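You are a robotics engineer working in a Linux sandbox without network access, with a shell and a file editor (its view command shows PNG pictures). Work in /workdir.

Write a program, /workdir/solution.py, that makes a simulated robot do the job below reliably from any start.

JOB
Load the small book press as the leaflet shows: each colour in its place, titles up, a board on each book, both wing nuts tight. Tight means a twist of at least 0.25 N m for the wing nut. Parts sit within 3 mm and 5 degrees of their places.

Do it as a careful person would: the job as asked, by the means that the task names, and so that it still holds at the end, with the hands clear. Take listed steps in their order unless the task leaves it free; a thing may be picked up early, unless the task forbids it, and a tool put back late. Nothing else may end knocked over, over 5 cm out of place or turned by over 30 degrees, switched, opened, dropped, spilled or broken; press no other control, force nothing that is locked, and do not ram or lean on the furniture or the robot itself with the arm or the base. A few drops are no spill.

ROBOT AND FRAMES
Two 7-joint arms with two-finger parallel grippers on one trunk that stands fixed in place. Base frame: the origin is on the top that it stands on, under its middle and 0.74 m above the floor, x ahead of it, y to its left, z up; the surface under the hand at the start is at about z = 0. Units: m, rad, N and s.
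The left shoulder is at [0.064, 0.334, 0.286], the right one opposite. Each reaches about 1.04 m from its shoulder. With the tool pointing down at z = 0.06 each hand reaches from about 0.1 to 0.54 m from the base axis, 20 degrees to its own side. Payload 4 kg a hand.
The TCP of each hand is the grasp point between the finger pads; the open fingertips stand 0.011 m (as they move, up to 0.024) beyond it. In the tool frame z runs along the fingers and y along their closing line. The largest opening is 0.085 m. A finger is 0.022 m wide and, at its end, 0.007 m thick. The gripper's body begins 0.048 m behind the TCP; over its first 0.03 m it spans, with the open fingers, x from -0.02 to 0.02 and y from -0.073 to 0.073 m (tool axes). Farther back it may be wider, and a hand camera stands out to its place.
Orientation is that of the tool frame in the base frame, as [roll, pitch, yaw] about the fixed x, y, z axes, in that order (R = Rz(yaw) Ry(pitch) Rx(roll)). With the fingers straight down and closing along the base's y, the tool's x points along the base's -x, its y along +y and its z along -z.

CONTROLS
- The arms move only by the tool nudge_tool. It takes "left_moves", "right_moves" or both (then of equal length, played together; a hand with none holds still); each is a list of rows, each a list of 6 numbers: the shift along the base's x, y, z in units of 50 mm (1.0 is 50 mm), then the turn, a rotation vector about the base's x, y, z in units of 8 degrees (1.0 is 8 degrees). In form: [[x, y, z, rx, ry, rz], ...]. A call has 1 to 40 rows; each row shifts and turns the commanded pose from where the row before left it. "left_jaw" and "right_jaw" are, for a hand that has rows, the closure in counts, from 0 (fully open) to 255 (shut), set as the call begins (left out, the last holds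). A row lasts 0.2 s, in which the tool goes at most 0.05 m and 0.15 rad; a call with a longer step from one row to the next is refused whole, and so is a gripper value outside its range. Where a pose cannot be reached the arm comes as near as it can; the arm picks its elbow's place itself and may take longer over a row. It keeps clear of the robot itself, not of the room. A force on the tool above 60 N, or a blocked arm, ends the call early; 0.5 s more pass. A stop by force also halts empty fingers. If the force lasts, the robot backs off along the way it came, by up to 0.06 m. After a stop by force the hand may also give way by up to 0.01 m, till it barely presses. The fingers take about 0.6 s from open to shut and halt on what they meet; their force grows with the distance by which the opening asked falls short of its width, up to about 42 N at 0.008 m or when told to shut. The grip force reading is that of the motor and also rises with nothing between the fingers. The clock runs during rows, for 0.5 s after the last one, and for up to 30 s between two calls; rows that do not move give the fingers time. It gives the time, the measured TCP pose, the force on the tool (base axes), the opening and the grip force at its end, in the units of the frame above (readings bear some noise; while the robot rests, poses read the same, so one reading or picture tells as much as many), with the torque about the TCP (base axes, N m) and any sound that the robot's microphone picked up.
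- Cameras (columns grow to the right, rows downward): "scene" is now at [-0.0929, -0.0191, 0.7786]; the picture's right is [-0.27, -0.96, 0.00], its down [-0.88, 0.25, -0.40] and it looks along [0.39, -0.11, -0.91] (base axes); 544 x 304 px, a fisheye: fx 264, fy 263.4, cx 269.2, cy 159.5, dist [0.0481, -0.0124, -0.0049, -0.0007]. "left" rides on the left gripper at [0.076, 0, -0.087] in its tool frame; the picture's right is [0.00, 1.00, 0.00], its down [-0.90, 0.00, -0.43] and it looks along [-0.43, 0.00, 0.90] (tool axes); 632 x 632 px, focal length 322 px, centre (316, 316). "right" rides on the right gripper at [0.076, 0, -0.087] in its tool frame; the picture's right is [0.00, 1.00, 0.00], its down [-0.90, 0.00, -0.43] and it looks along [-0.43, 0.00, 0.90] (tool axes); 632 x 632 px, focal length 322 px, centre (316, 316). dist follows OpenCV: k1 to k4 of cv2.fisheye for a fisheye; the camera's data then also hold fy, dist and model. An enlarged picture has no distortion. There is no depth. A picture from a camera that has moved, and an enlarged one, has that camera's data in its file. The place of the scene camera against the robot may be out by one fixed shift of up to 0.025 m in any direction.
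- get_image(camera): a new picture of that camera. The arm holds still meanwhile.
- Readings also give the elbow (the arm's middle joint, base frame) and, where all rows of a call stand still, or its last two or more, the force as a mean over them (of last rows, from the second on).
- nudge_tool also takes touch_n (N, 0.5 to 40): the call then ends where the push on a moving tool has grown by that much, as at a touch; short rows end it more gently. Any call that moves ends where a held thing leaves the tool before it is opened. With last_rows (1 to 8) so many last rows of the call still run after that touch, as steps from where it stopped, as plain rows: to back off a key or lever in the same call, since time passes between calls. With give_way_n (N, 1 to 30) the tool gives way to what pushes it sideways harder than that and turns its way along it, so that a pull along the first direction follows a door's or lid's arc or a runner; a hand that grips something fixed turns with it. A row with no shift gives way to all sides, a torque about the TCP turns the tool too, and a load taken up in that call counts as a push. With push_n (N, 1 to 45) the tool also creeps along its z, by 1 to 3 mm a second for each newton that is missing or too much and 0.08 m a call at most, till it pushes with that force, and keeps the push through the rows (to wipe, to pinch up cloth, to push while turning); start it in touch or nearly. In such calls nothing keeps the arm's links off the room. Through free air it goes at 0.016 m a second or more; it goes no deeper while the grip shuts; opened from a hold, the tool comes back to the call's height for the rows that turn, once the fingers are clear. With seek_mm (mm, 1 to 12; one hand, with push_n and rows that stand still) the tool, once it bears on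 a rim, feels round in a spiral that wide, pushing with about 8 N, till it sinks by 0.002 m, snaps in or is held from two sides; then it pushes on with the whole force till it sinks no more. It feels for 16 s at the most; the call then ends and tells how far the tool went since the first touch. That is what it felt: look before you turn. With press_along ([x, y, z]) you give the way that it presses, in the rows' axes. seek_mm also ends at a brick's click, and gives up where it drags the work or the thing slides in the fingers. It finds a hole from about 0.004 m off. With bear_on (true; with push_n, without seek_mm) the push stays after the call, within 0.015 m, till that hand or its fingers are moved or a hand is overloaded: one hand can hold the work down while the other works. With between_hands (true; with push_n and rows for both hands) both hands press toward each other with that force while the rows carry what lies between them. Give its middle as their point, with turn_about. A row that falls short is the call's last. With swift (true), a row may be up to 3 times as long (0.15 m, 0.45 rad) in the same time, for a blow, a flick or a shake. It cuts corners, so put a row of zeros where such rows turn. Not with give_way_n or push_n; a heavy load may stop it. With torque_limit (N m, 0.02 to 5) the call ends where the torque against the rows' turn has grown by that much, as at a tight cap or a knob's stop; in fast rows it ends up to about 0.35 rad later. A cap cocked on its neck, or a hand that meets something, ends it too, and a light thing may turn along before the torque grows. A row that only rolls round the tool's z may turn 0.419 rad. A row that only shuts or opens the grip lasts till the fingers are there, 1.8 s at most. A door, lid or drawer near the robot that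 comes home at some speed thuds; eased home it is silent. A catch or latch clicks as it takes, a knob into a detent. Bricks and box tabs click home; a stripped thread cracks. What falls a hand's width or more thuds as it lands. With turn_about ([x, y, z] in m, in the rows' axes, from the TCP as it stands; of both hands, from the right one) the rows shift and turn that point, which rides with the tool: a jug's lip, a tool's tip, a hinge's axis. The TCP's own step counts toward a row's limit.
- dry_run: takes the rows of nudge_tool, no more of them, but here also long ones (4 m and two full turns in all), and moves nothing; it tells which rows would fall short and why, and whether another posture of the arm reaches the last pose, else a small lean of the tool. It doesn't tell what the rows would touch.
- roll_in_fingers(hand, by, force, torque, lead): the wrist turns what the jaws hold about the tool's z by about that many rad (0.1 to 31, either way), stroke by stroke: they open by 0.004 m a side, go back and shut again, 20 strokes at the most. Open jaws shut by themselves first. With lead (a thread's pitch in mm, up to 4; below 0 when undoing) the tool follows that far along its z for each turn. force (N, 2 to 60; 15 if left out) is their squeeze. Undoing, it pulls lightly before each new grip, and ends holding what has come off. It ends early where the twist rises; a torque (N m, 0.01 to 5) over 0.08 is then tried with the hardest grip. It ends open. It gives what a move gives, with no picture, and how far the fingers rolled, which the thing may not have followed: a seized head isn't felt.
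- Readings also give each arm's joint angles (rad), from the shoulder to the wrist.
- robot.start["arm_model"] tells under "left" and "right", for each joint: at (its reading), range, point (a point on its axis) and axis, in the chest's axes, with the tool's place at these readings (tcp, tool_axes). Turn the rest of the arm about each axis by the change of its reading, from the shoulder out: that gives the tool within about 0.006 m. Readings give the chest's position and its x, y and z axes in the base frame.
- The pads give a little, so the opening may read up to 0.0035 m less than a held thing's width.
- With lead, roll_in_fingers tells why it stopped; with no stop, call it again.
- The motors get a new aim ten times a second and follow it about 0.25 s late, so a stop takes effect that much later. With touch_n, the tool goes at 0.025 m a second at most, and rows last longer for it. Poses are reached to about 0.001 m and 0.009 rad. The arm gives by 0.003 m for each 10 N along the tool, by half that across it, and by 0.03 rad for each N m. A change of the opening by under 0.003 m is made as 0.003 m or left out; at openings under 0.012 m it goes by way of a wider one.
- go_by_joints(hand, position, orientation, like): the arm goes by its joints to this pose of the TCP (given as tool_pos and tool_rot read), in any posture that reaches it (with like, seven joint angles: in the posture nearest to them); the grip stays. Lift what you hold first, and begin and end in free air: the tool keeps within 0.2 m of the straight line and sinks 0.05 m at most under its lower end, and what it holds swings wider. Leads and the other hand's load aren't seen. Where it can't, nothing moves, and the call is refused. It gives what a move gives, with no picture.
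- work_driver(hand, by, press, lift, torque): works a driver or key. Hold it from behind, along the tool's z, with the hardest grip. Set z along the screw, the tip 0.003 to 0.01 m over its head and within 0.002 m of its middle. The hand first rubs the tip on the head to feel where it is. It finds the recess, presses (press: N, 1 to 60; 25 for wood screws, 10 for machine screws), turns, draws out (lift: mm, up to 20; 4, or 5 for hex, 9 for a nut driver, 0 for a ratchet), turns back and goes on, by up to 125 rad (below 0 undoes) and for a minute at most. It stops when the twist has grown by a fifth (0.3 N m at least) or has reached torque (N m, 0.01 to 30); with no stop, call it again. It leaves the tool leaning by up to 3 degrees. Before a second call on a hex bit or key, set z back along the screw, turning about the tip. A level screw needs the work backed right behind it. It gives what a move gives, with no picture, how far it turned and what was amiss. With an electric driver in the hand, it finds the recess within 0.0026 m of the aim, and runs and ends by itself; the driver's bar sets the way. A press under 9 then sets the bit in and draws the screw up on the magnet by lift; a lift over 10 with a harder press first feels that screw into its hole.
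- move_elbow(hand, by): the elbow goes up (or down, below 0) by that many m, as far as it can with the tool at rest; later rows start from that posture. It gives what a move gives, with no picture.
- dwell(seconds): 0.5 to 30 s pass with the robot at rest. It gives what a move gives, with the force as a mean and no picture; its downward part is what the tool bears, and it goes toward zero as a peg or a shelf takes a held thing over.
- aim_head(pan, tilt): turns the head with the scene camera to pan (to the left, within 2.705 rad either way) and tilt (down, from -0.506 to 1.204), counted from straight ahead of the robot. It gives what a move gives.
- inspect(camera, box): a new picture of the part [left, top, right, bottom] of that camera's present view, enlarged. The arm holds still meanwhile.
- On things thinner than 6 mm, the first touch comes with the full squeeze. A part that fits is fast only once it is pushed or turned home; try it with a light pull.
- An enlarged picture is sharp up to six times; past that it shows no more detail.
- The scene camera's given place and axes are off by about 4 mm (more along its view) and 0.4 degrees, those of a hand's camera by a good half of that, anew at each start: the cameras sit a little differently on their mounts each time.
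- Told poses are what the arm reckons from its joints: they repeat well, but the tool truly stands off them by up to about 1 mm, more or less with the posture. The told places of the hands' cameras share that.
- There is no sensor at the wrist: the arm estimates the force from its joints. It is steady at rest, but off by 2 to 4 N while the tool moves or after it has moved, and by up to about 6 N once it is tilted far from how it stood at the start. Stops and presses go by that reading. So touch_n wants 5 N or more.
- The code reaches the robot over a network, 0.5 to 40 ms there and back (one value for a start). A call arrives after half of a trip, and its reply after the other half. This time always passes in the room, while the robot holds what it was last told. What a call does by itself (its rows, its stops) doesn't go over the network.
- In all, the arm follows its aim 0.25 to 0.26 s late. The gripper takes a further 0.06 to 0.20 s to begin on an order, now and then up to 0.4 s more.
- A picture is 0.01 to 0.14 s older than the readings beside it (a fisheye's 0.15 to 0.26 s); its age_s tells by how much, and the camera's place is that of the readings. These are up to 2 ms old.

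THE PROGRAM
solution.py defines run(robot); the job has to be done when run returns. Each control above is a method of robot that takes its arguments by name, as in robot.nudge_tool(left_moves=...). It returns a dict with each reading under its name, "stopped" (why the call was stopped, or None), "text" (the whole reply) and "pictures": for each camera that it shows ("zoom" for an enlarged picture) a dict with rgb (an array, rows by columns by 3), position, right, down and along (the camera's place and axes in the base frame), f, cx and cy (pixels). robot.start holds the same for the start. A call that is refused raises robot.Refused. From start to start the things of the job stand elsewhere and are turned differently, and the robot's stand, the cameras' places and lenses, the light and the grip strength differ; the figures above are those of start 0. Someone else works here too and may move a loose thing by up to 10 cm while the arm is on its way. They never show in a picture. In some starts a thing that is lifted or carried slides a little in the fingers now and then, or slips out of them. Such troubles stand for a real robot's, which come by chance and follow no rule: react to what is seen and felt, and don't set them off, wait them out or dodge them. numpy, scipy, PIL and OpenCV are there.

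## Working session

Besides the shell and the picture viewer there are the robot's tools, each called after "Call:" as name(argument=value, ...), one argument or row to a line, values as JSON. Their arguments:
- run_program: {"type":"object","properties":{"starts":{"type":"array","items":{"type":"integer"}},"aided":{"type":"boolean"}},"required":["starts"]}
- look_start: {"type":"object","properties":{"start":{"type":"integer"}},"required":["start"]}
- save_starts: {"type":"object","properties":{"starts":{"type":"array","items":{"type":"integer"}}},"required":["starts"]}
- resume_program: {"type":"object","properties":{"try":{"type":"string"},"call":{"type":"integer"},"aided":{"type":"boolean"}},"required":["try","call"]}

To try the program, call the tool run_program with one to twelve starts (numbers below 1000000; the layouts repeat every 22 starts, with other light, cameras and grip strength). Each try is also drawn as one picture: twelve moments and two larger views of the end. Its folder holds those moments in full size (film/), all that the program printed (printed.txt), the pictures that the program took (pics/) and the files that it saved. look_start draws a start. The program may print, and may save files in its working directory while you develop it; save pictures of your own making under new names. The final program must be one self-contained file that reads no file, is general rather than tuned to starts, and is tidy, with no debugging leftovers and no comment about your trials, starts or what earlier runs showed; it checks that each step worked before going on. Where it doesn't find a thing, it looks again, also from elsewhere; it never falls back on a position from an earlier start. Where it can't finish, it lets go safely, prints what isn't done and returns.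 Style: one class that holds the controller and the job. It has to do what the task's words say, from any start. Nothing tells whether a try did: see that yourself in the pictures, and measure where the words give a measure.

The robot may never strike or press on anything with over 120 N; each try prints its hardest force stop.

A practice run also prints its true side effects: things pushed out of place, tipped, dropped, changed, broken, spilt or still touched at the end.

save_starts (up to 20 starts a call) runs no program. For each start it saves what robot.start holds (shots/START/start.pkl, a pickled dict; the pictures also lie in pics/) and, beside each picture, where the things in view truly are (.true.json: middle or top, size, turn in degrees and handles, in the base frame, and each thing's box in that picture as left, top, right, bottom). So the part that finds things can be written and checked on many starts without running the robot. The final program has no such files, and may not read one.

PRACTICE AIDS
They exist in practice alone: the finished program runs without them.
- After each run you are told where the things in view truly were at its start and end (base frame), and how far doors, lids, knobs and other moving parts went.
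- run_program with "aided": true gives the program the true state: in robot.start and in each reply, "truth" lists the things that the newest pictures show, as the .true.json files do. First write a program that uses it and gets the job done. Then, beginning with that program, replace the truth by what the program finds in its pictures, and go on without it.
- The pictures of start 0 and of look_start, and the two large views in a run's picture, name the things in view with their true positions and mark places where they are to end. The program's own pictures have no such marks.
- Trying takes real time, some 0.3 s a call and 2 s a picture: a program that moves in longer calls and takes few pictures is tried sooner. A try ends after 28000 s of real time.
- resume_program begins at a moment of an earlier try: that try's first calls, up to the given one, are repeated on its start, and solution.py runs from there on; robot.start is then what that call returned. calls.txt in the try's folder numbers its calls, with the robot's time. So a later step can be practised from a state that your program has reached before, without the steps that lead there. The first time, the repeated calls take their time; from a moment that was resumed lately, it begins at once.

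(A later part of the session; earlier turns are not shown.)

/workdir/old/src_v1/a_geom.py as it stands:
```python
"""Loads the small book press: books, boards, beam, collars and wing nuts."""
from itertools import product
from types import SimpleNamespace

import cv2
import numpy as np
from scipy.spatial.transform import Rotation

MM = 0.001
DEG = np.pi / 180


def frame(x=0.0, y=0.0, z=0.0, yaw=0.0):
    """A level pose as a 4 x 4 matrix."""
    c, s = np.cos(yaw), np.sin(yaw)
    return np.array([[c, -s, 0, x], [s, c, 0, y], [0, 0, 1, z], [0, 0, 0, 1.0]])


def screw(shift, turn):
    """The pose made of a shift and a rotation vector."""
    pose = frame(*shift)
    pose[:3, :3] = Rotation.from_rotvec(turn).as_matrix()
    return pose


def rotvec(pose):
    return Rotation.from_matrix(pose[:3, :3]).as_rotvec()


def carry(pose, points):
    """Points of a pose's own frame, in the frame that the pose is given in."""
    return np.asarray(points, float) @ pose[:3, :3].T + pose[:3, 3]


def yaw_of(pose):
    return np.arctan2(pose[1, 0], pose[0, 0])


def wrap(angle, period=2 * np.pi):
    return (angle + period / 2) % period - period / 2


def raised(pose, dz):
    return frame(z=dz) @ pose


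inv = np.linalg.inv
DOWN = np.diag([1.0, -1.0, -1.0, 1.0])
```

Call:
run_program(
  starts=[45,46,47,48,49,50,51,52],
)

```text
start 45: the program ran to its end; ended at 1373 s after 882 calls; force stops 0; side effects: none; picture: runs/038_start45/film.png
truly, at the start (base frame, m): small book press middle [0.328, -0.129, 0.066], turned -129.0 degrees; miniature book middle [0.37, 0.17, 0.011], turned -88.0 degrees; pressing board middle [0.272, -0.328, 0.009], turned -92.0 degrees; miniature book middle [0.272, 0.252, 0.011], turned -93.0 degrees; pressing board middle [0.272, -0.41, 0.009], turned -89.0 degrees; miniature book middle [0.272, 0.088, 0.011], turned -89.0 degrees; pressing board middle [0.272, -0.492, 0.009], turned -87.0 degrees; miniature book middle [0.37, 0.088, 0.011], turned -88.0 degrees; pressing board middle [0.37, -0.328, 0.009], turned -92.0 degrees; miniature book middle [0.272, 0.17, 0.011], turned -93.0 degrees; pressing board middle [0.37, -0.41, 0.009], turned -89.0 degrees; miniature book middle [0.37, 0.252, 0.011], turned -89.0 degrees; pressing board middle [0.37, -0.492, 0.009], turned -87.0 degrees; press beam middle [0.453, -0.41, 0.013], turned -90.0 degrees; steel collar middle [0.45, 0.195, 0.009], turned -90.0 degrees; steel collar middle [0.45, 0.145, 0.009], turned -90.0 degrees
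truly, at the end (base frame, m): small book press middle [0.328, -0.129, 0.066], turned -129.0 degrees; miniature book middle [0.354, -0.096, 0.029], turned -129.0 degrees; pressing board middle [0.303, -0.162, 0.063], turned -129.0 degrees; miniature book middle [0.302, -0.161, 0.029], turned -129.0 degrees; pressing board middle [0.355, -0.097, 0.086], turned -129.0 degrees; miniature book middle [0.355, -0.096, 0.052], turned -130.0 degrees; pressing board middle [0.302, -0.162, 0.086], turned -129.0 degrees; miniature book middle [0.302, -0.161, 0.052], turned -129.0 degrees; pressing board middle [0.355, -0.097, 0.04], turned -129.0 degrees; miniature book middle [0.355, -0.096, 0.075], turned -129.0 degrees; pressing board middle [0.302, -0.162, 0.04], turned -129.0 degrees; miniature book middle [0.302, -0.162, 0.075], turned -129.0 degrees; pressing board middle [0.353, -0.094, 0.063], turned -130.0 degrees; press beam middle [0.329, -0.129, 0.1], turned 51.0 degrees; steel collar middle [0.263, -0.208, 0.113], turned -129.0 degrees; steel collar middle [0.393, -0.05, 0.113], turned -100.0 degrees
[42] survey 4s 17 least merit 0.75
[439] Setback: the nut is not where it was seen.
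[451] hunt nut [0.45  0.084] 7s [([0.396, 0.109, 0.004], 1, 0.88)]
[882] The press is loaded and both wing nuts are tight.
Jl14 | boa 0.5,1.4/0.4/1.00 | boa -0.0,1.4/0.3/1.00 | boa -0.4,1.6/0.4/0.96 | g3.3@138 | g2.7@145 | g0.1@97 | T0.10 | g0.3@93 | T0.15 | g-0.0@29 | T0.66 | g-0.2@10 | T0.24 | g-0.4@10 | T0.97 | g-0.4@120 | T0.87 | g-0.4@9 | T1.05 | Jl882 least confirms [(0.0, 'nut', 439), (0.7, 'boa', 187), (0.82, 'boa', 107), (0.82, 'boa', 168)]
calls 882 cpu 34

start 46: the program ran to its end; ended at 1396 s after 884 calls; force stops 0; side effects: none; picture: runs/038_start46/film.png
truly, at the start (base frame, m): small book press middle [0.334, -0.116, 0.066], turned 149.0 degrees; miniature book middle [0.365, 0.163, 0.011], turned -88.0 degrees; pressing board middle [0.271, -0.335, 0.009], turned -92.0 degrees; miniature book middle [0.267, 0.246, 0.011], turned -93.0 degrees; pressing board middle [0.27, -0.417, 0.009], turned -89.0 degrees; miniature book middle [0.266, 0.082, 0.011], turned -89.0 degrees; pressing board middle [0.27, -0.499, 0.009], turned -87.0 degrees; miniature book middle [0.364, 0.081, 0.011], turned -88.0 degrees; pressing board middle [0.369, -0.336, 0.009], turned -92.0 degrees; miniature book middle [0.267, 0.164, 0.011], turned -93.0 degrees; pressing board middle [0.368, -0.418, 0.009], turned -89.0 degrees; miniature book middle [0.365, 0.245, 0.011], turned -89.0 degrees; pressing board middle [0.368, -0.5, 0.009], turned -87.0 degrees; press beam middle [0.451, -0.418, 0.013], turned -90.0 degrees; steel collar middle [0.445, 0.188, 0.009], turned -90.0 degrees; steel collar middle [0.444, 0.138, 0.009], turned -90.0 degrees
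truly, at the end (base frame, m): small book press middle [0.334, -0.117, 0.066], turned 149.0 degrees; miniature book middle [0.37, -0.138, 0.029], turned 148.0 degrees; pressing board middle [0.371, -0.138, 0.063], turned -31.0 degrees; miniature book middle [0.299, -0.095, 0.029], turned 148.0 degrees; pressing board middle [0.371, -0.138, 0.086], turned -32.0 degrees; miniature book middle [0.37, -0.138, 0.052], turned 148.0 degrees; pressing board middle [0.371, -0.138, 0.04], turned -31.0 degrees; miniature book middle [0.298, -0.095, 0.052], turned 148.0 degrees; pressing board middle [0.299, -0.095, 0.04], turned -31.0 degrees; miniature book middle [0.37, -0.138, 0.075], turned 149.0 degrees; pressing board middle [0.299, -0.094, 0.063], turned -31.0 degrees; miniature book middle [0.298, -0.094, 0.075], turned 149.0 degrees; pressing board middle [0.299, -0.094, 0.086], turned -31.0 degrees; press beam middle [0.335, -0.116, 0.1], turned -31.0 degrees; steel collar middle [0.248, -0.064, 0.113], turned -122.0 degrees; steel collar middle [0.421, -0.17, 0.113], turned -130.0 degrees
[43] survey 4s 17 least merit 0.79
[250] Setback: the right hand did not get to its aim (stopped in row 5 (right hanasured one).
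[262] hunt board [ 0.386 -0.499] 9s [([0.38, -0.499, 0.003], 0, 1.0)]
[884] The press is loaded and both wing nuts are tight.
Jl14 | Jl512 | g3.2@152 | g2.6@153 | g-0.3@135 | T0.03 | g-0.5@122 | T0.15 | g-0.2@57 | T0.65 | g-0.1@37 | T0.38 | g-0.2@19 | T0.69 | g-0.6@150 | T0.64 | g-0.3@17 | T0.68 | Jr884 least confirms [(0.82, 'boa', 87), (0.82, 'boa', 184), (0.82, 'boa', 245), (0.82, 'boa', 273)]
calls 884 cpu 37

start 47: the program ran to its end; ended at 1401 s after 868 calls; force stops 0; side effects: none; picture: runs/038_start47/film.png
truly, at the start (base frame, m): small book press middle [0.352, 0.204, 0.066], turned -38.0 degrees; miniature book middle [0.37, 0.47, 0.011], turned -88.0 degrees; pressing board middle [0.259, -0.026, 0.009], turned -91.0 degrees; miniature book middle [0.272, 0.552, 0.011], turned -93.0 degrees; pressing board middle [0.261, -0.107, 0.009], turned -88.0 degrees; miniature book middle [0.272, 0.388, 0.011], turned -89.0 degrees; pressing board middle [0.262, -0.189, 0.009], turned -86.0 degrees; miniature book middle [0.37, 0.388, 0.011], turned -88.0 degrees; pressing board middle [0.357, -0.024, 0.009], turned -91.0 degrees; miniature book middle [0.272, 0.47, 0.011], turned -93.0 degrees; pressing board middle [0.358, -0.106, 0.009], turned -88.0 degrees; miniature book middle [0.37, 0.552, 0.011], turned -89.0 degrees; pressing board middle [0.36, -0.188, 0.009], turned -86.0 degrees; press beam middle [0.441, -0.104, 0.013], turned -89.0 degrees; steel collar middle [0.45, 0.495, 0.009], turned -90.0 degrees; steel collar middle [0.45, 0.445, 0.009], turned -90.0 degrees
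truly, at the end (base frame, m): small book press middle [0.351, 0.204, 0.066], turned -38.0 degrees; miniature book middle [0.318, 0.229, 0.029], turned -39.0 degrees; pressing board middle [0.385, 0.178, 0.063], turned -38.0 degrees; miniature book middle [0.385, 0.177, 0.029], turned -38.0 degrees; pressing board middle [0.319, 0.23, 0.086], turned -38.0 degrees; miniature book middle [0.318, 0.23, 0.052], turned -39.0 degrees; pressing board middle [0.386, 0.178, 0.086], turned -38.0 degrees; miniature book middle [0.384, 0.177, 0.052], turned -38.0 degrees; pressing board middle [0.319, 0.23, 0.04], turned -38.0 degrees; miniature book middle [0.318, 0.23, 0.075], turned -38.0 degrees; pressing board middle [0.385, 0.177, 0.04], turned -38.0 degrees; miniature book middle [0.385, 0.179, 0.075], turned -38.0 degrees; pressing board middle [0.318, 0.23, 0.063], turned -38.0 degrees; press beam middle [0.352, 0.204, 0.1], turned -38.0 degrees; steel collar middle [0.271, 0.266, 0.113], turned -128.0 degrees; wing nut middle [0.271, 0.267, 0.13], turned 5.0 degrees
[41] survey 5s 17 least merit 0.82
[249] Setback: the board is not where it was seen.
[261] hunt board [ 0.282 -0.189] 9s [([0.291, -0.199, 0.004], 0, 0.83)]
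[868] The press is loaded and both wing nuts are tight.
blu 1.2,-0.9/0.2/1.00 | Jl81 | boa 0.7,1.3/0.1/0.86 | Jr342 | g3.3@145 | Jl544 | g2.5@139 | g0.1@103 | T-0.03 | Jl630 | g0.2@139 | T-0.01 | g0.2@15 | T0.55 | g0.1@51 | T0.27 | g-0.1@11 | T0.57 | g0.1@161 | T1.23 | g0.0@22 | T0.90 least confirms [(0.11, 'boa', 249), (0.82, 'boa', 105), (0.82, 'boa', 187), (0.82, 'boa', 246)]
calls 868 cpu 37

start 48: the program ran to its end; ended at 1435 s after 895 calls; force stops 0; side effects: none; picture: runs/038_start48/film.png
truly, at the start (base frame, m): small book press middle [0.306, -0.188, 0.066], turned -23.0 degrees; miniature book middle [0.36, 0.108, 0.011], turned -91.0 degrees; pressing board middle [0.254, -0.37, 0.009], turned -100.0 degrees; miniature book middle [0.267, 0.195, 0.011], turned -96.0 degrees; pressing board middle [0.242, -0.451, 0.009], turned -97.0 degrees; miniature book middle [0.258, 0.031, 0.011], turned -92.0 degrees; pressing board middle [0.231, -0.532, 0.009], turned -95.0 degrees; miniature book middle [0.356, 0.026, 0.011], turned -91.0 degrees; pressing board middle [0.351, -0.384, 0.009], turned -100.0 degrees; miniature book middle [0.262, 0.113, 0.011], turned -96.0 degrees; pressing board middle [0.339, -0.465, 0.009], turned -97.0 degrees; miniature book middle [0.364, 0.19, 0.011], turned -92.0 degrees; pressing board middle [0.328, -0.546, 0.009], turned -95.0 degrees; press beam middle [0.422, -0.477, 0.013], turned -98.0 degrees; steel collar middle [0.442, 0.129, 0.009], turned -93.0 degrees; steel collar middle [0.439, 0.079, 0.009], turned -93.0 degrees
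truly, at the end (base frame, m): small book press middle [0.306, -0.188, 0.066], turned -23.0 degrees; miniature book middle [0.265, -0.171, 0.029], turned -23.0 degrees; pressing board middle [0.345, -0.205, 0.04], turned -23.0 degrees; miniature book middle [0.345, -0.205, 0.029], turned -23.0 degrees; pressing board middle [0.269, -0.172, 0.086], turned -23.0 degrees; miniature book middle [0.266, -0.171, 0.052], turned -23.0 degrees; pressing board middle [0.345, -0.205, 0.063], turned -23.0 degrees; miniature book middle [0.345, -0.205, 0.052], turned -23.0 degrees; pressing board middle [0.266, -0.172, 0.04], turned -23.0 degrees; miniature book middle [0.267, -0.172, 0.075], turned -23.0 degrees; pressing board middle [0.268, -0.173, 0.063], turned -23.0 degrees; miniature book middle [0.345, -0.204, 0.075], turned -23.0 degrees; pressing board middle [0.346, -0.204, 0.086], turned -23.0 degrees; press beam middle [0.305, -0.188, 0.1], turned -23.0 degrees; steel collar middle [0.211, -0.148, 0.113], turned -147.0 degrees; wing nut middle [0.212, -0.148, 0.13], turned 125.0 degrees
[43] survey 5s 17 least merit 0.83
[895] The press is loaded and both wing nuts are tight.
Jr5 | Jl15 | boa 1.1,-1.5/0.4/1.00 | boa 1.4,-1.2/0.3/0.90 | boa 0.6,-2.0/0.2/0.99 | Jl194 | boa 0.9,-1.1/0.2/0.92 | col 0.4,-2.1/0.0/0.90 | Jl525 | g3.2@69 | Jr562 | g2.8@156 | g-0.4@46 | T-0.10 | Jr653 | g-0.1@73 | T0.12 | g-0.5@154 | T0.49 | g-0.8@170 | T0.17 | g-0.1@128 | T0.81 | g-0.4@102 | T0.94 | g-0.0@127 | T0.95 | Jr895 least confirms [(0.8, 'nut', 407), (0.8, 'nut', 469), (0.82, 'boa', 218), (0.83, 'boa', 135)]
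calls 895 cpu 28

start 49: the program ran to its end; ended at 1529 s after 973 calls; force stops 0; side effects: none; picture: runs/038_start49/film.png
truly, at the start (base frame, m): small book press middle [0.357, -0.135, 0.066], turned 176.0 degrees; miniature book middle [0.37, 0.12, 0.011], turned -88.0 degrees; pressing board middle [0.269, -0.375, 0.009], turned -92.0 degrees; miniature book middle [0.272, 0.202, 0.011], turned -93.0 degrees; pressing board middle [0.269, -0.457, 0.009], turned -89.0 degrees; miniature book middle [0.272, 0.038, 0.011], turned -89.0 degrees; pressing board middle [0.268, -0.539, 0.009], turned -87.0 degrees; miniature book middle [0.37, 0.038, 0.011], turned -88.0 degrees; pressing board middle [0.367, -0.375, 0.009], turned -92.0 degrees; miniature book middle [0.272, 0.12, 0.011], turned -93.0 degrees; pressing board middle [0.367, -0.457, 0.009], turned -89.0 degrees; miniature book middle [0.37, 0.202, 0.011], turned -89.0 degrees; pressing board middle [0.366, -0.539, 0.009], turned -87.0 degrees; press beam middle [0.45, -0.458, 0.013], turned -90.0 degrees; steel collar middle [0.45, 0.145, 0.009], turned -90.0 degrees; steel collar middle [0.45, 0.095, 0.009], turned -90.0 degrees
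truly, at the end (base frame, m): small book press middle [0.358, -0.135, 0.066], turned 176.0 degrees; miniature book middle [0.4, -0.138, 0.029], turned 176.0 degrees; pressing board middle [0.315, -0.132, 0.063], turned -4.0 degrees; pressing board middle [0.315, -0.132, 0.086], turned -4.0 degrees; miniature book middle [0.4, -0.138, 0.052], turned 176.0 degrees; pressing board middle [0.4, -0.139, 0.086], turned -4.0 degrees; miniature book middle [0.316, -0.133, 0.052], turned 176.0 degrees; pressing board middle [0.399, -0.138, 0.04], turned -4.0 degrees; miniature book middle [0.401, -0.138, 0.075], turned 176.0 degrees; pressing board middle [0.316, -0.131, 0.04], turned -4.0 degrees; miniature book middle [0.316, -0.132, 0.075], turned 176.0 degrees; pressing board middle [0.4, -0.138, 0.063], turned -4.0 degrees; press beam middle [0.358, -0.135, 0.099], turned -4.0 degrees; steel collar middle [0.256, -0.128, 0.113], turned -125.0 degrees; wing nut middle [0.459, -0.143, 0.129], turned 29.0 degrees; wing nut middle [0.256, -0.128, 0.13], turned -70.0 degrees
[45] survey 5s 17 least merit 0.71
[75] Setback: the blue has slid too far in the fingers.
[93] hunt blue [0.294 0.201] 15s [([0.272, 0.202, 0.004], 0, 0.96)]
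[973] The press is loaded and both wing nuts are tight.
Jr5 | Jl15 | Jr25 | boa -0.3,-1.6/0.3/0.88 | Jl540 | g3.1@101 | g2.8@89 | Jr612 | g0.4@106 | T0.03 | g-0.3@12 | T0.25 | g0.1@17 | T0.21 | g-0.1@122 | T0.66 | g0.1@128 | T0.23 | g-0.0@113 | T0.72 | g-0.3@60 | T0.78 | g-0.1@111 | T0.92 | Jr973 least confirms [(0.82, 'boa', 144), (0.82, 'boa', 209), (0.82, 'boa', 230), (0.82, 'boa', 293)]
calls 973 cpu 45

start 50: the program ran to its end; ended at 1416 s after 879 calls; force stops 0; side effects: none; picture: runs/038_start50/film.png
truly, at the start (base frame, m): small book press middle [0.363, -0.11, 0.066], turned 59.0 degrees; miniature book middle [0.37, 0.17, 0.011], turned -88.0 degrees; pressing board middle [0.256, -0.332, 0.009], turned -88.0 degrees; miniature book middle [0.272, 0.252, 0.011], turned -93.0 degrees; pressing board middle [0.262, -0.414, 0.009], turned -85.0 degrees; miniature book middle [0.272, 0.088, 0.011], turned -89.0 degrees; pressing board middle [0.268, -0.495, 0.009], turned -83.0 degrees; miniature book middle [0.37, 0.088, 0.011], turned -88.0 degrees; pressing board middle [0.353, -0.324, 0.009], turned -88.0 degrees; miniature book middle [0.272, 0.17, 0.011], turned -93.0 degrees; pressing board middle [0.36, -0.406, 0.009], turned -85.0 degrees; miniature book middle [0.37, 0.252, 0.011], turned -89.0 degrees; pressing board middle [0.366, -0.488, 0.009], turned -83.0 degrees; press beam middle [0.442, -0.4, 0.013], turned -86.0 degrees; steel collar middle [0.45, 0.195, 0.009], turned -90.0 degrees; steel collar middle [0.45, 0.145, 0.009], turned -90.0 degrees
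truly, at the end (base frame, m): small book press middle [0.363, -0.11, 0.066], turned 59.0 degrees; miniature book middle [0.342, -0.146, 0.029], turned 59.0 degrees; pressing board middle [0.341, -0.145, 0.04], turned -121.0 degrees; miniature book middle [0.384, -0.074, 0.029], turned 59.0 degrees; pressing board middle [0.342, -0.146, 0.086], turned -121.0 degrees; miniature book middle [0.342, -0.146, 0.052], turned 59.0 degrees; pressing board middle [0.385, -0.073, 0.086], turned -121.0 degrees; miniature book middle [0.384, -0.074, 0.052], turned 59.0 degrees; pressing board middle [0.385, -0.074, 0.04], turned -121.0 degrees; miniature book middle [0.341, -0.146, 0.075], turned 60.0 degrees; pressing board middle [0.342, -0.147, 0.063], turned -121.0 degrees; miniature book middle [0.385, -0.072, 0.075], turned 60.0 degrees; pressing board middle [0.385, -0.074, 0.063], turned -121.0 degrees; press beam middle [0.363, -0.109, 0.1], turned 59.0 degrees; steel collar middle [0.415, -0.023, 0.113], turned -91.0 degrees; steel collar middle [0.311, -0.197, 0.113], turned -121.0 degrees
[48] survey 4s 17 least merit 0.65
[879] The press is loaded and both wing nuts are tight.
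Jl14 | Jr24 | boa 1.0,1.1/0.1/1.00 | Jl174 | pur 5.7,0.1/0.3/0.67 | bla 1.5,-0.1/0.1/1.00 | Jl511 | g3.3@150 | Jr550 | g2.8@148 | g-0.5@110 | T0.24 | Jr635 | g0.1@73 | T0.00 | g-0.6@42 | T0.47 | g-0.1@178 | T0.15 | g-0.3@33 | T0.62 | g-0.2@108 | T0.91 | g-0.6@32 | T0.74 | Jr879 least confirms [(0.82, 'boa', 94), (0.82, 'boa', 119), (0.82, 'boa', 179), (0.82, 'boa', 267)]
calls 879 cpu 29

start 51: the program ran to its end; ended at 1689 s after 1009 calls; force stops 0; side effects: none; picture: runs/038_start51/film.png
truly, at the start (base frame, m): small book press middle [0.377, -0.128, 0.066], turned -83.0 degrees; miniature book middle [0.381, 0.148, 0.011], turned 92.0 degrees; pressing board middle [0.272, -0.328, 0.009], turned -92.0 degrees; miniature book middle [0.259, 0.232, 0.011], turned -91.0 degrees; pressing board middle [0.272, -0.41, 0.009], turned -89.0 degrees; miniature book middle [0.266, 0.068, 0.011], turned -87.0 degrees; pressing board middle [0.272, -0.492, 0.009], turned -87.0 degrees; miniature book middle [0.364, 0.072, 0.011], turned -86.0 degrees; pressing board middle [0.37, -0.328, 0.009], turned -92.0 degrees; miniature book middle [0.263, 0.15, 0.011], turned -91.0 degrees; pressing board middle [0.37, -0.41, 0.009], turned -89.0 degrees; miniature book middle [0.357, 0.236, 0.011], turned -87.0 degrees; pressing board middle [0.37, -0.492, 0.009], turned -87.0 degrees; press beam middle [0.453, -0.41, 0.013], turned -90.0 degrees; steel collar middle [0.44, 0.182, 0.009], turned -88.0 degrees; steel collar middle [0.442, 0.132, 0.009], turned -88.0 degrees
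truly, at the end (base frame, m): small book press middle [0.377, -0.128, 0.066], turned -83.0 degrees; miniature book middle [0.372, -0.085, 0.029], turned -83.0 degrees; pressing board middle [0.372, -0.086, 0.04], turned -82.0 degrees; miniature book middle [0.383, -0.17, 0.029], turned -83.0 degrees; pressing board middle [0.373, -0.086, 0.086], turned -82.0 degrees; miniature book middle [0.373, -0.087, 0.052], turned -83.0 degrees; pressing board middle [0.384, -0.169, 0.086], turned -83.0 degrees; miniature book middle [0.383, -0.17, 0.052], turned -83.0 degrees; pressing board middle [0.383, -0.17, 0.04], turned -83.0 degrees; miniature book middle [0.372, -0.086, 0.075], turned -83.0 degrees; pressing board middle [0.373, -0.086, 0.063], turned -83.0 degrees; miniature book middle [0.383, -0.169, 0.075], turned -83.0 degrees; pressing board middle [0.384, -0.17, 0.063], turned -83.0 degrees; press beam middle [0.377, -0.128, 0.1], turned 97.0 degrees; steel collar middle [0.391, -0.229, 0.113], turned -100.0 degrees; wing nut middle [0.364, -0.027, 0.13], turned 155.0 degrees
[42] survey 4s 17 least merit 0.79
[52] Setback: the left hand did not get to its aim (stopped in row 6 (left hand)asured one).
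[64] hunt red [0.399 0.15 ] 10s [([0.413, 0.145, 0.041], 90, 0.85)]
[85] rearrange red True
[97] hunt red [0.343 0.153] 12s [([0.34, 0.154, 0.004], 0, 0.99)]
[111] Setback: the red is not where it was seen.
[123] hunt red [0.359 0.153] 12s [([0.367, 0.139, 0.004], 0, 1.0)]
[414] Setback: the left hand did not get to its aim (stopped in row 4 (left hand)asured one).
[430] hunt collar [0.441 0.133] 3s [([0.443, 0.136, 0.004], 4, 0.78)]
[471] Setback: the left hand did not get to its aim (stopped in row 5 (left hand)asured one).
[483] hunt collar [0.442 0.136] 3s [([0.441, 0.139, 0.005], 0, 0.9)]
[1009] The press is loaded and both wing nuts are tight.
Jl14 | Jl171 | Jl633 | g3.3@95 | g2.7@97 | g-0.1@54 | T0.27 | g-0.7@38 | T0.08 | g-0.6@165 | T0.46 | g-0.5@138 | T0.33 | g-0.8@159 | T0.45 | g-0.3@70 | T0.87 | g0.0@156 | T0.99 | g-0.3@52 | T0.80 | Jr1009 least confirms [(0.24, 'red', 111), (0.8, 'col', 469), (0.8, 'nut', 580), (0.82, 'boa', 176)]
calls 1009 cpu 73

start 52: the program ran to its end; ended at 1481 s after 943 calls; force stops 0; side effects: none; picture: runs/038_start52/film.png
truly, at the start (base frame, m): small book press middle [0.364, -0.134, 0.066], turned -92.0 degrees; miniature book middle [0.37, 0.17, 0.011], turned -88.0 degrees; pressing board middle [0.272, -0.328, 0.009], turned -92.0 degrees; miniature book middle [0.272, 0.252, 0.011], turned -93.0 degrees; pressing board middle [0.272, -0.41, 0.009], turned -89.0 degrees; miniature book middle [0.272, 0.088, 0.011], turned -89.0 degrees; pressing board middle [0.272, -0.492, 0.009], turned -87.0 degrees; miniature book middle [0.37, 0.088, 0.011], turned -88.0 degrees; pressing board middle [0.37, -0.328, 0.009], turned -92.0 degrees; miniature book middle [0.272, 0.17, 0.011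], turned -93.0 degrees; pressing board middle [0.37, -0.41, 0.009], turned -89.0 degrees; miniature book middle [0.37, 0.252, 0.011], turned -89.0 degrees; pressing board middle [0.37, -0.492, 0.009], turned -87.0 degrees; press beam middle [0.453, -0.41, 0.013], turned -90.0 degrees; steel collar middle [0.45, 0.195, 0.009], turned -90.0 degrees; steel collar middle [0.45, 0.145, 0.009], turned -90.0 degrees
truly, at the end (base frame, m): small book press middle [0.363, -0.134, 0.066], turned -92.0 degrees; miniature book middle [0.366, -0.092, 0.029], turned -92.0 degrees; pressing board middle [0.362, -0.176, 0.063], turned -92.0 degrees; miniature book middle [0.362, -0.176, 0.029], turned -92.0 degrees; pressing board middle [0.362, -0.176, 0.04], turned -92.0 degrees; miniature book middle [0.365, -0.092, 0.052], turned -92.0 degrees; pressing board middle [0.362, -0.176, 0.086], turned -92.0 degrees; miniature book middle [0.363, -0.176, 0.052], turned -92.0 degrees; pressing board middle [0.364, -0.092, 0.086], turned -92.0 degrees; miniature book middle [0.365, -0.091, 0.074], turned -92.0 degrees; pressing board middle [0.365, -0.092, 0.063], turned -92.0 degrees; miniature book middle [0.361, -0.176, 0.075], turned -92.0 degrees; pressing board middle [0.365, -0.092, 0.04], turned -92.0 degrees; press beam middle [0.362, -0.134, 0.099], turned 88.0 degrees; steel collar middle [0.358, -0.236, 0.113], turned -123.0 degrees; wing nut middle [0.367, -0.032, 0.129], turned -6.0 degrees
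[44] survey 4s 17 least merit 0.78
[237] Setback: the black is not where it was seen.
[249] hunt black [0.389 0.251] 16s [([0.311, 0.225, 0.004], 0, 0.87)]
[943] The press is loaded and both wing nuts are tight.
Jr5 | Jl15 | Jr25 | boa 0.1,1.8/0.0/1.00 | yel 0.4,1.6/0.1/1.00 | Jl521 | g3.2@87 | g2.6@85 | g-0.4@78 | T0.02 | g0.2@60 | T0.32 | Jr684 | g-0.2@152 | T0.26 | g-0.7@162 | T0.57 | g-0.7@82 | T0.20 | g-0.0@128 | T0.61 | g-1.2@14 | T0.64 | g-0.0@125 | T0.86 | Jr943 least confirms [(0.14, 'bla', 237), (0.78, 'nut', 401), (0.82, 'boa', 109), (0.82, 'boa', 282)]
calls 943 cpu 43
```

```bash
cd /workdir && cat build.sh && wc -l src/*.py && ./build.sh final && wc -l solution.py && (python -m pyflakes solution.py 2>&1 | head -20)
```

```text
#!/bin/bash
cd /workdir
cat src/*.py > solution.py
if [ "$1" != final ]; then cat dev/hook.py >> solution.py; fi
python3 -m py_compile solution.py && echo built
   69 src/a_geom.py
   66 src/b_const.py
  145 src/c_fit.py
  410 src/d_find.py
  147 src/d_grip.py
  814 src/e_job.py
 1651 total
built
1651 solution.py
python3.13: No module named pyflakes
```

```bash
cd /workdir && cat src/a_geom.py src/b_const.py
```

```text
"""Loads the small book press: books, boards, beam, collars and wing nuts."""
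import heapq
from collections import Counter
from contextlib import suppress
from functools import lru_cache
from itertools import product
from types import SimpleNamespace

import cv2
import numpy as np
from scipy.spatial.transform import Rotation

MM = 0.001
DEG = np.pi / 180


def frame(x=0.0, y=0.0, z=0.0, yaw=0.0):
    """A level pose as a 4 x 4 matrix."""
    c, s = np.cos(yaw), np.sin(yaw)
    return np.array([[c, -s, 0, x], [s, c, 0, y], [0, 0, 1, z], [0, 0, 0, 1.0]])


def screw(shift, turn):
    """The pose made of a shift and a rotation vector."""
    pose = frame(*shift)
    pose[:3, :3] = Rotation.from_rotvec(turn).as_matrix()
    return pose


def rotvec(pose):
    return Rotation.from_matrix(pose[:3, :3]).as_rotvec()


def angle_of(pose):
    return np.linalg.norm(rotvec(pose))


def carry(pose, points):
    """Points of a pose's own frame, in the frame that the pose is given in."""
    return np.asarray(points, float) @ pose[:3, :3].T + pose[:3, 3]


def yaw_of(pose):
    return np.arctan2(pose[1, 0], pose[0, 0])


def wrap(angle, period=2 * np.pi):
    return (angle + period / 2) % period - period / 2


def raised(pose, dz):
    return frame(z=dz) @ pose


def level(pose):
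    return frame(*pose[:3, 3], yaw_of(pose))


def tilt_of(pose):
    return np.arccos(np.clip(pose[2, 2], -1, 1))


def apart(a, b):
    """How far two poses lie from each other, seen from above."""
    return np.linalg.norm(a[:2, 3] - b[:2, 3])


inv = np.linalg.inv
DOWN = np.diag([1.0, -1.0, -1.0, 1.0])

# ---------------------------------------------------------------- the press and its parts
# A part's frame has its origin under its middle. The press's x runs from post to post and its
# y points to the fence; a book's y points to the head of its title.

BASE = np.array([240, 110, 22]) * MM
FENCE = np.array([150, 8, 30]) * MM
FENCE_Y = 43 * MM
PATCH = np.array([56.2, 76.2]) * MM
STACK_X = 42 * MM
POST_X, POST_TOP, POST_RADIUS, TIP_RADIUS = 102 * MM, 132 * MM, 4 * MM, 3 * MM
THREAD_PITCH, NUT_SEAT = 1.25 * MM, 118 * MM
HUB_RADIUS, HUB_HEIGHT = 10.4 * MM, 12 * MM
WING = np.array([[10.3, 4.3], [17.9, 7.1], [23.4, 17.1], [19.8, 24.6], [12.2, 23.2], [7.1, 12.0]]) * MM
WING_HALF = 2.2 * MM  # half of a wing's thickness
SIZE = {"book": np.array([52, 72, 14]) * MM, "board": np.array([56, 74, 9]) * MM,
        "beam": np.array([236, 34, 18]) * MM, "collar": np.array([24, 24, 9]) * MM,
        "nut": np.array([47, 20.8, 24.6]) * MM}

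# The leaflet's layers from the bottom up, left and right as seen with the fence at the back.
LAYERS = [("red", "blue"), ("board", "board"), ("green", "yellow"), ("board", "board"),
          ("purple", "black"), ("board", "board")]
BOOKS = ("red", "blue", "green", "yellow", "purple", "black")
SLABS = ("book", "board")

# Colours as log(red / green) and log(blue / green), and how far glare or shade may scale them.
TINTS = {"red": (1.2, 0.0, 0.4, 1.4), "blue": (-0.62, 0.66, 0.4, 1.6),
         "green": (-0.95, -0.58, 0.4, 1.4), "yellow": (0.2, -1.25, 0.45, 1.6),
         "purple": (0.52, 0.88, 0.35, 1.4), "black": (-0.03, 0.12, 0.0, 1.6),
         "board": (0.14, -0.27, 0.55, 1.7), "beam": (0.46, -0.28, 0.45, 1.6),
         "collar": (0.04, -0.05, 0.0, 2.0), "nut": (0.27, -1.0, 0.5, 1.8),
         "base": (-0.36, -0.18, 0.3, 1.6), "fence": (0.31, -0.5, 0.5, 1.8)}
PAPER_TINT = np.array([0.04, -0.1])

# The turns (roll, pitch and yaw, in degrees) after which a part fits its place as before.
ALIKE = {"book": [(0, 0, 0)], "nut": [(0, 0, yaw) for yaw in range(0, 360, 30)],
         "collar": list(product((0, 180), [0], range(0, 360, 30))),
         "board": list(product((0, 180), [0], (0, 180))), "beam": list(product((0, 180), [0], (0, 180)))}

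# The rolls and pitches at which a part that has fallen is looked for.
SLAB_RESTS = [(0, 0), (25, 0), (55, 0), (90, 0), (0, 25), (0, 55), (0, 90)]
RESTS = {"book": SLAB_RESTS, "board": SLAB_RESTS, "beam": [(0, 0), (30, 0), (90, 0)],
         "collar": [(0, 0), (30, 0), (90, 0)],
         "nut": [(0, 0), (30, 0), (0, 30), (90, -14), (90, 0), (90, 14), (125, 0)]}

TRAY_FLOOR = 3 * MM  # about where the loose parts lie
PRINTED = 0.09  # the contrast from which fine strokes count as print
SURE = 0.5  # the share of its edges and colour from which a thing counts as seen
FULL = 0.92  # the share of its edges from which no other pose can fit a thing better
CERTAIN = 0.67  # the share of its edges that a close look must bear out before a part is reached for

TWIST_AIM = 0.75  # N m at which turning a nut ends
TWIST_TIGHT = 0.45  # N m that it must then hold: the 0.25 asked for, and a margin for the reading's error

# ---------------------------------------------------------------- the robot

HANDS = {"left": 1, "right": -1}
SHOULDER = np.array([0.062, 0.333, 0.286])
WRIST_BACK = 0.3095  # from the TCP to the wrist's bend
WRIST_RANGE = (0.252, 0.722)  # from the shoulder to the wrist's bend
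OPEN = 85 * MM
PAST_WINGS = 58 * MM  # an opening at which the fingers turn clear of a nut
CARRY_HEIGHT = 0.19  # of the TCP: what it holds then clears the posts
LOOK_HEIGHT = 0.07  # above a grip, for a close look
TIP_RISE = {"book": 2.5 * MM, "board": 1.8 * MM, "beam": 4 * MM, "collar": 1.5 * MM, "nut": 2.5 * MM}
NO_WAY = 10  # the cost from which a grip is of no use
```

```bash
cd /workdir && cat src/c_fit.py src/d_grip.py
```

```text
# ---------------------------------------------------------------- fitting a model to pictures
# A model is an array with a row for each point on an edge: place (3), direction (3), kind and
# the number of its stroke. Outlines run anticlockwise, so that the inside is on their left.

STEP, LIGHT, DARK, LINE = range(4)  # any change; inside lighter; inside darker; a thin line


def stroke(a, b, kind=STEP, pitch=1.5 * MM):
    a, b = np.asarray(a, float), np.asarray(b, float)
    length = np.linalg.norm(b - a)
    n = max(3, int(length / pitch))
    points = a + np.linspace(0.06, 0.94, n)[:, None] * (b - a)
    return np.c_[points, np.tile((b - a) / length, (n, 1)), np.full(n, kind)]


def corners(half_x, half_y, z, x=0.0, y=0.0):
    return np.array([[x - half_x, y - half_y, z], [x + half_x, y - half_y, z],
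                     [x + half_x, y + half_y, z], [x - half_x, y + half_y, z]])


def outline(points, kind=STEP, pitch=1.5 * MM):
    return [stroke(a, b, kind, pitch) for a, b in zip(points, np.roll(points, -1, 0))]


def arc(radius, z, kind=STEP, x=0.0, start=0.0, span=2 * np.pi, n=48):
    a = start + (np.arange(n) + 0.5) * span / n
    return np.c_[x + radius * np.cos(a), radius * np.sin(a), np.full(n, z),
                 -np.sin(a), np.cos(a), np.zeros(n), np.full(n, kind)]


def join(strokes):
    return np.vstack([np.c_[s, np.full(len(s), k)] for k, s in enumerate(strokes)])


def pixels(view, points):
    """Where points of the camera's frame lie in the picture."""
    return view.centre + view.f * points[..., :2] / np.maximum(points[..., 2:], 1e-3)


def sample(image, uv):
    uv = uv.astype(np.float32)
    return cv2.remap(image, uv[..., 0], uv[..., 1], cv2.INTER_LINEAR, borderMode=cv2.BORDER_REPLICATE)


def in_sight(view, uv, margin=2):
    size = np.array(view.image.shape[1::-1])
    inside = np.all((uv >= margin) & (uv < size - 1 - margin), -1)
    at = np.clip(np.rint(uv).astype(int), 0, size - 1)
    return inside & view.clear[at[..., 1], at[..., 0]]


def find_edges(view, pose, model, reach):
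    """Looks across each of the model's edges, as far as reach, for its like in the picture."""
    to_camera = inv(view.camera) @ pose
    rows = model(inv(to_camera)[:3, 3])
    points = carry(to_camera, rows[:, :3])
    uv = pixels(view, points)
    along = pixels(view, points + 1e-4 * rows[:, 3:6] @ to_camera[:3, :3].T) - uv
    along /= np.linalg.norm(along, axis=1, keepdims=True) + 1e-12
    seen = in_sight(view, uv)
    rows, uv, along, depth = rows[seen], uv[seen], along[seen], points[seen, 2]
    if len(rows) < 8:
        return None
    across = np.c_[-along[:, 1], along[:, 0]]
    scale = view.f / np.median(depth)
    span = max(2.5, reach * scale)
    step = max(0.5, span / 16)
    blur = float(np.round(max(0.8, step), 1))
    if blur not in view.blurred:
        view.blurred[blur] = cv2.GaussianBlur(view.image, (0, 0), blur)
    lag = max(1, int(round(1.0 / step)))
    wide = max(lag, int(round(max(1.5, 0.6 * MM * scale) / step)))
    n = int(np.ceil(span / step))
    offsets = np.arange(-n - wide, n + wide + 1) * step
    line = uv[:, None] + offsets[None, :, None] * across[:, None]
    side = max(1.0, min(0.4 * MM * scale, 2.0)) * along[:, None]
    profile = sum(sample(view.blurred[blur], line + k * side) for k in (-1, 0, 1)) / 3

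    def shifted(k):
        return profile[:, wide + k:wide + k + 2 * n + 1]

    light = shifted(0).mean((1, 2))[:, None] + 20
    change = (shifted(-lag) - shifted(lag)) / light[..., None]
    ridge = np.sqrt(np.maximum(((shifted(0) - shifted(-wide)) * (shifted(0) - shifted(wide))).mean(-1), 0)) / light
    kind = rows[:, 6:7]
    response = np.select([kind == STEP, kind == LIGHT, kind == DARK],
                         [np.sqrt((change ** 2).mean(-1)), change.mean(-1), -change.mean(-1)], ridge - 0.01)
    response = np.maximum(response, 0)
    pooled = response.copy()
    for number in np.unique(rows[:, 7]):
        own = rows[:, 7] == number
        pooled[own] = cv2.blur(np.sqrt(response[own]), (1, 5), borderType=cv2.BORDER_REPLICATE) ** 2
    peaks = (pooled[:, 1:-1] >= pooled[:, :-2]) & (pooled[:, 1:-1] > pooled[:, 2:])
    near = np.exp(-1.5 * (np.arange(1 - n, n) / n) ** 2)
    best = np.argmax(np.sqrt(pooled[:, 1:-1]) * peaks * near, 1) + 1
    each = np.arange(len(rows))
    left, top, right = (pooled[each, best + k] for k in (-1, 0, 1))
    fine = np.clip(0.5 * (left - right) / np.minimum(left - 2 * top + right, -1e-9), -0.5, 0.5)
    found = peaks.any(1) & (top > 0.018)
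    return SimpleNamespace(points=rows[:, :3], stroke=rows[:, 7], across=across, scale=scale,
                           weight=found * np.minimum(1, top / 0.06),
                           at=uv + ((best - n + fine) * step)[:, None] * across)


def misses(view, pose, edges):
    """How far (m) the model's edges lie from those found, and how that changes with the model's
    pose and with the camera's, each moved in its own frame."""
    to_camera = inv(view.camera) @ pose
    points = carry(to_camera, edges.points)
    miss = np.sum((pixels(view, points) - edges.at) * edges.across, 1) / edges.scale
    slope = np.c_[edges.across, -np.sum(edges.across * points[:, :2], 1) / points[:, 2]]
    slope *= view.f / points[:, 2:] / edges.scale
    own = slope @ to_camera[:3, :3]
    return miss, np.c_[own, np.cross(edges.points, own)], -np.c_[slope, np.cross(points, slope)]


def fit(views, pose, model, freedom, reach=4 * MM, mount_freedom=None):
    """Moves a model onto its edges in the pictures. Freedom is how far the pose may be wrong, in
    its own frame. With mount_freedom the camera's place on the hand is put right as well."""
    first, mend = pose, np.eye(4)
    told = [view.camera for view in views]
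    spread = np.r_[freedom, np.full(6, 1e-9) if mount_freedom is None else mount_freedom]
    grain = max(0.12 * MM, 0.45 * np.linalg.norm(told[0][:3, 3] - pose[:3, 3]) / views[0].f)
    support = 0.0
    reaches = [r for r in reach * 0.6 ** np.arange(8) if r > 0.7 * MM] + [0.7 * MM] * 2
    for reach in reaches:
        found = [(view, edges) for view in views if (edges := find_edges(view, pose, model, reach))]
        if not found:
            return SimpleNamespace(pose=pose, support=0.0, mend=mend, doubt=spread[:6])
        weight = np.concatenate([edges.weight for _, edges in found])
        for soft in np.maximum(grain, reach * np.array([0.5, 0.3, 0.2, 0.15])):
            miss, by_pose, by_mount = (np.concatenate(x) for x in zip(*(misses(v, pose, e) for v, e in found)))
            trust = weight / (1 + (miss / soft) ** 2) ** 2 / (5 * soft) ** 2
            slope = np.c_[by_pose, by_mount]
            gone = np.concatenate([np.r_[d[:3, 3], rotvec(d)] for d in (inv(first) @ pose, mend)])
            stiffness = slope.T @ (slope * trust[:, None]) + np.diag(spread ** -2.0)
            change = -np.linalg.solve(stiffness, slope.T @ (trust * miss) + gone / spread ** 2)
            pose, mend = pose @ screw(change[:3], change[3:6]), mend @ screw(change[6:9], change[9:])
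            for view, camera in zip(views, told):
                view.camera = camera @ mend
        support = np.mean((weight > 0) * (np.abs(miss) < 2.5 * grain))
    return SimpleNamespace(pose=pose, support=support, mend=mend,
                           doubt=np.sqrt(np.diag(inv(stiffness)))[:6])


# ---------------------------------------------------------------- the hand's shape, and grips

def fingertip(width):
    """How far the fingertips stand beyond the TCP at an opening."""
    link = 57.15 * MM
    return np.sqrt(link ** 2 - (width / 2 - 5 * MM) ** 2) - 32.1 * MM


def hand_boxes(width):
    """The gripper as boxes in the tool's frame; its body and its camera come last."""
    h, t = width / 2 / MM, fingertip(width) / MM
    finger = [([-11, h, t - 39], [11, h + 7.5, t]), ([-8, h + 7, t - 39], [8, h + 13, t - 12]),
              ([-13.5, h + 1, t - 66], [13.5, h + 27, t - 38]),
              ([-19.5, h - 3, t - 75], [19.5, h + 15, t - 43]),
              ([-13.5, 20, -100], [13.5, 54 + 0.45 * h, -48])]
    boxes = finger + [([a[0], -b[1], a[2]], [b[0], -a[1], b[2]]) for a, b in finger]
    boxes += [([-19, -25, -80], [19, 25, -53]), ([-38, -45, -340], [38, 45, -78]),
              ([38, -26, -135], [104, 26, -74])]
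    return np.array(boxes) * MM


@lru_cache(None)
def hand_corners(width):
    return np.array([list(product(*box.T)) for box in hand_boxes(width)])


def hide(view, points):
    """Marks what lies behind a convex body as out of sight."""
    uv = pixels(view, carry(inv(view.camera), points))
    hidden = np.zeros(view.clear.shape, np.uint8)
    cv2.fillConvexPoly(hidden, cv2.convexHull(np.clip(uv, -2e4, 2e4).astype(np.int32)), 1)
    view.clear = view.clear & (cv2.dilate(hidden, np.ones((7, 7), np.uint8)) == 0)


def past_fence(view, press):
    """A view of the press's load, of which the fence hides some from a camera behind it."""
    if carry(inv(press), view.camera[:3, 3])[1] > FENCE_Y:
        hide(view, box_of(press @ frame(0, FENCE_Y, BASE[2]), FENCE))
    return view


def clearance(tool, width, points):
    """How near the hand comes to any of the points."""
    points = carry(inv(tool), points)
    points = points[(np.abs(points[:, 1]) < 0.09) & (np.abs(points[:, 0] - 0.03) < 0.09), None]
    boxes = hand_boxes(width)
    outside = np.maximum(np.maximum(boxes[:, 0] - points, points - boxes[:, 1]), 0)
    return np.linalg.norm(outside, axis=-1).min(initial=0.02)


def grip_at(tips, width, awkward, exact=False):
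    """A way to hold a part, given by the pose of the fingertips' ends in its frame: the tool's pose,
    the width, how awkward it is, and whether the part can be put into the press with it."""
    return SimpleNamespace(pose=tips @ frame(z=fingertip(width)) @ DOWN, width=width, awkward=awkward, exact=exact)


def side_grips(kind):
    """The grips on a part's sides, from above or from below."""
    x, y, z = SIZE[kind]
    spans = {"collar": [(yaw, x) for yaw in range(0, 180, 30)], "beam": [(0, y)], "nut": [(0, y)]}.get(kind, [(90, x), (0, y)])
    offsets = (0, -10, 10, -20, 20) if kind in SLABS else (0, -20, 20) if kind == "beam" else (0,)
    leans = (0, -8, 8, -15, 15, -22, 22, -33, 33, -45, 45, -90, 90)
    for (yaw, width), end, offset, lean, shallow, roll in product(spans, (0, 180), offsets, leans, (0, 2), (0, 180)):
        slant, steep = np.sin(lean * DEG), abs(lean) > 25
        rise = z / 2 if abs(lean) == 90 else TIP_RISE[kind] + (shallow + 11 * abs(slant)) * MM
        tips = turned(kind, roll) @ frame(yaw=(yaw + end) * DEG) @ screw([(offset - 10 * slant * steep) * MM, 0, rise], [0, lean * DEG, 0])
        awkward = abs(offset) / 40 + min(abs(lean) / 15, 1) ** 2 + abs(lean) / 90 + shallow + 2 * (width != spans[0][1])
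        yield grip_at(tips, width, awkward, lean == 0 if kind == "nut" else not steep)


def face_grips(kind):
    """The grips on the faces of a part that stands on an edge."""
    for yaw, roll in product(range(0, 360, 30 if kind == "collar" else 180 if kind == "beam" else 90), (90, -90)):
        x, y, z = SIZE[kind]
        edge = (x if yaw % 180 else y) / 2
        yield grip_at(screw([0, 0, z / 2], [0, 0, yaw * DEG]) @ screw([0, 0, 0], [roll * DEG, 0, 0]) @ frame(z=edge - 11 * MM), z, 2)


def wing_grips():
    """The grips across the tips of a nut's wings, from any side, at which the pads cover both tips well."""
    reach, height = WING[2]
    for end, skew, lean, aside, depth in product((90, 270), (0, -7, 7, -14, 14), range(0, 360, 15), (0, -4, 4), (4, 6, 7.5, 9)):
        axes = frame(z=height, yaw=(end + skew) * DEG) @ screw([0, 0, 0], [0, lean * DEG, 0])
        off_x, _, off_z = np.abs(carry(inv(axes), [reach, np.sign(skew) * WING_HALF, height])) / MM
        cover = min(11 - abs(aside) - off_x, depth - off_z - abs(skew) / 10)
        if cover > 3.9:
            yield grip_at(axes @ frame(aside * MM, 0, -depth * MM), 2 * reach, 4 + abs(skew) / 30 - cover / 3)


@lru_cache(None)
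def grips(kind):
    return [*side_grips(kind), *(wing_grips() if kind == "nut" else face_grips(kind))]


def crowding(tool, width, floor, points):
    """What a grip costs for coming near the points, or near the floor that the part rests on."""
    if carry(tool, hand_corners(width))[..., 2].min() < floor + 1 * MM:
        return NO_WAY
    points = points[points[:, 2] > floor + 4 * MM]
    gap = min(clearance(tool, opening, points) for opening in (width, width + 10 * MM))
    return 4 * max(0, 1 - gap / (6 * MM)) ** 2 + NO_WAY * (gap < 1.5 * MM)


def overhead(tool):
    """A pose, raised if it is lower than things are carried."""
    return raised(tool, max(0, CARRY_HEIGHT - tool[2, 3]))


def lean_and_yaw(tool):
    """How a tool leans about the base's x and y from pointing down, and how it is turned before that."""
    lean = np.cross([0, 0, -1], tool[:3, 2]) / np.sinc(tilt_of(tool @ DOWN) / np.pi)
    return np.r_[lean[:2], yaw_of(screw([0, 0, 0], -lean) @ tool)]


def from_shoulder(hand, tool):
    """Where the wrist's bend is from the shoulder."""
    return carry(tool, [0, 0, -WRIST_BACK]) - SHOULDER * [1, HANDS[hand], 1]


def bearing(hand, tool):
    x, y, _ = from_shoulder(hand, tool)
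    return np.arctan2(y, x)


def wrist_roll(hand, tool):
    return wrap(yaw_of(tool) - bearing(hand, tool))


def strain(hand, tool):
    """About 0 for a pose that the arm takes with ease, and over NO_WAY for one that it cannot take."""
    reach = np.linalg.norm(from_shoulder(hand, tool))
    spare = min(reach - WRIST_RANGE[0], WRIST_RANGE[1] - reach)
    roll, lean = abs(wrist_roll(hand, tool)), tilt_of(tool @ DOWN)
    if spare < 0 or roll > 2.85 or lean > 58 * DEG:
        return 2 * NO_WAY
    return max(0, 1 - spare / 0.02) ** 2 + (roll / 2.6) ** 6 + (lean / (50 * DEG)) ** 4


def pointing_down(hand, point, roll):
    """The tool's pose at a point with a given roll of the wrist, moved into the arm's reach if need be."""
    tool = frame(*point) @ DOWN
    x, y, z = from_shoulder(hand, tool)
    least, most = np.sqrt(np.maximum((WRIST_RANGE + np.array([0.02, -0.02])) ** 2 - z ** 2, 0))
    shift = np.array([x, y]) * (np.clip(np.hypot(x, y), least, most) / np.hypot(x, y) - 1)
    return frame(*shift) @ frame(*point, bearing(hand, tool) + roll) @ DOWN
```

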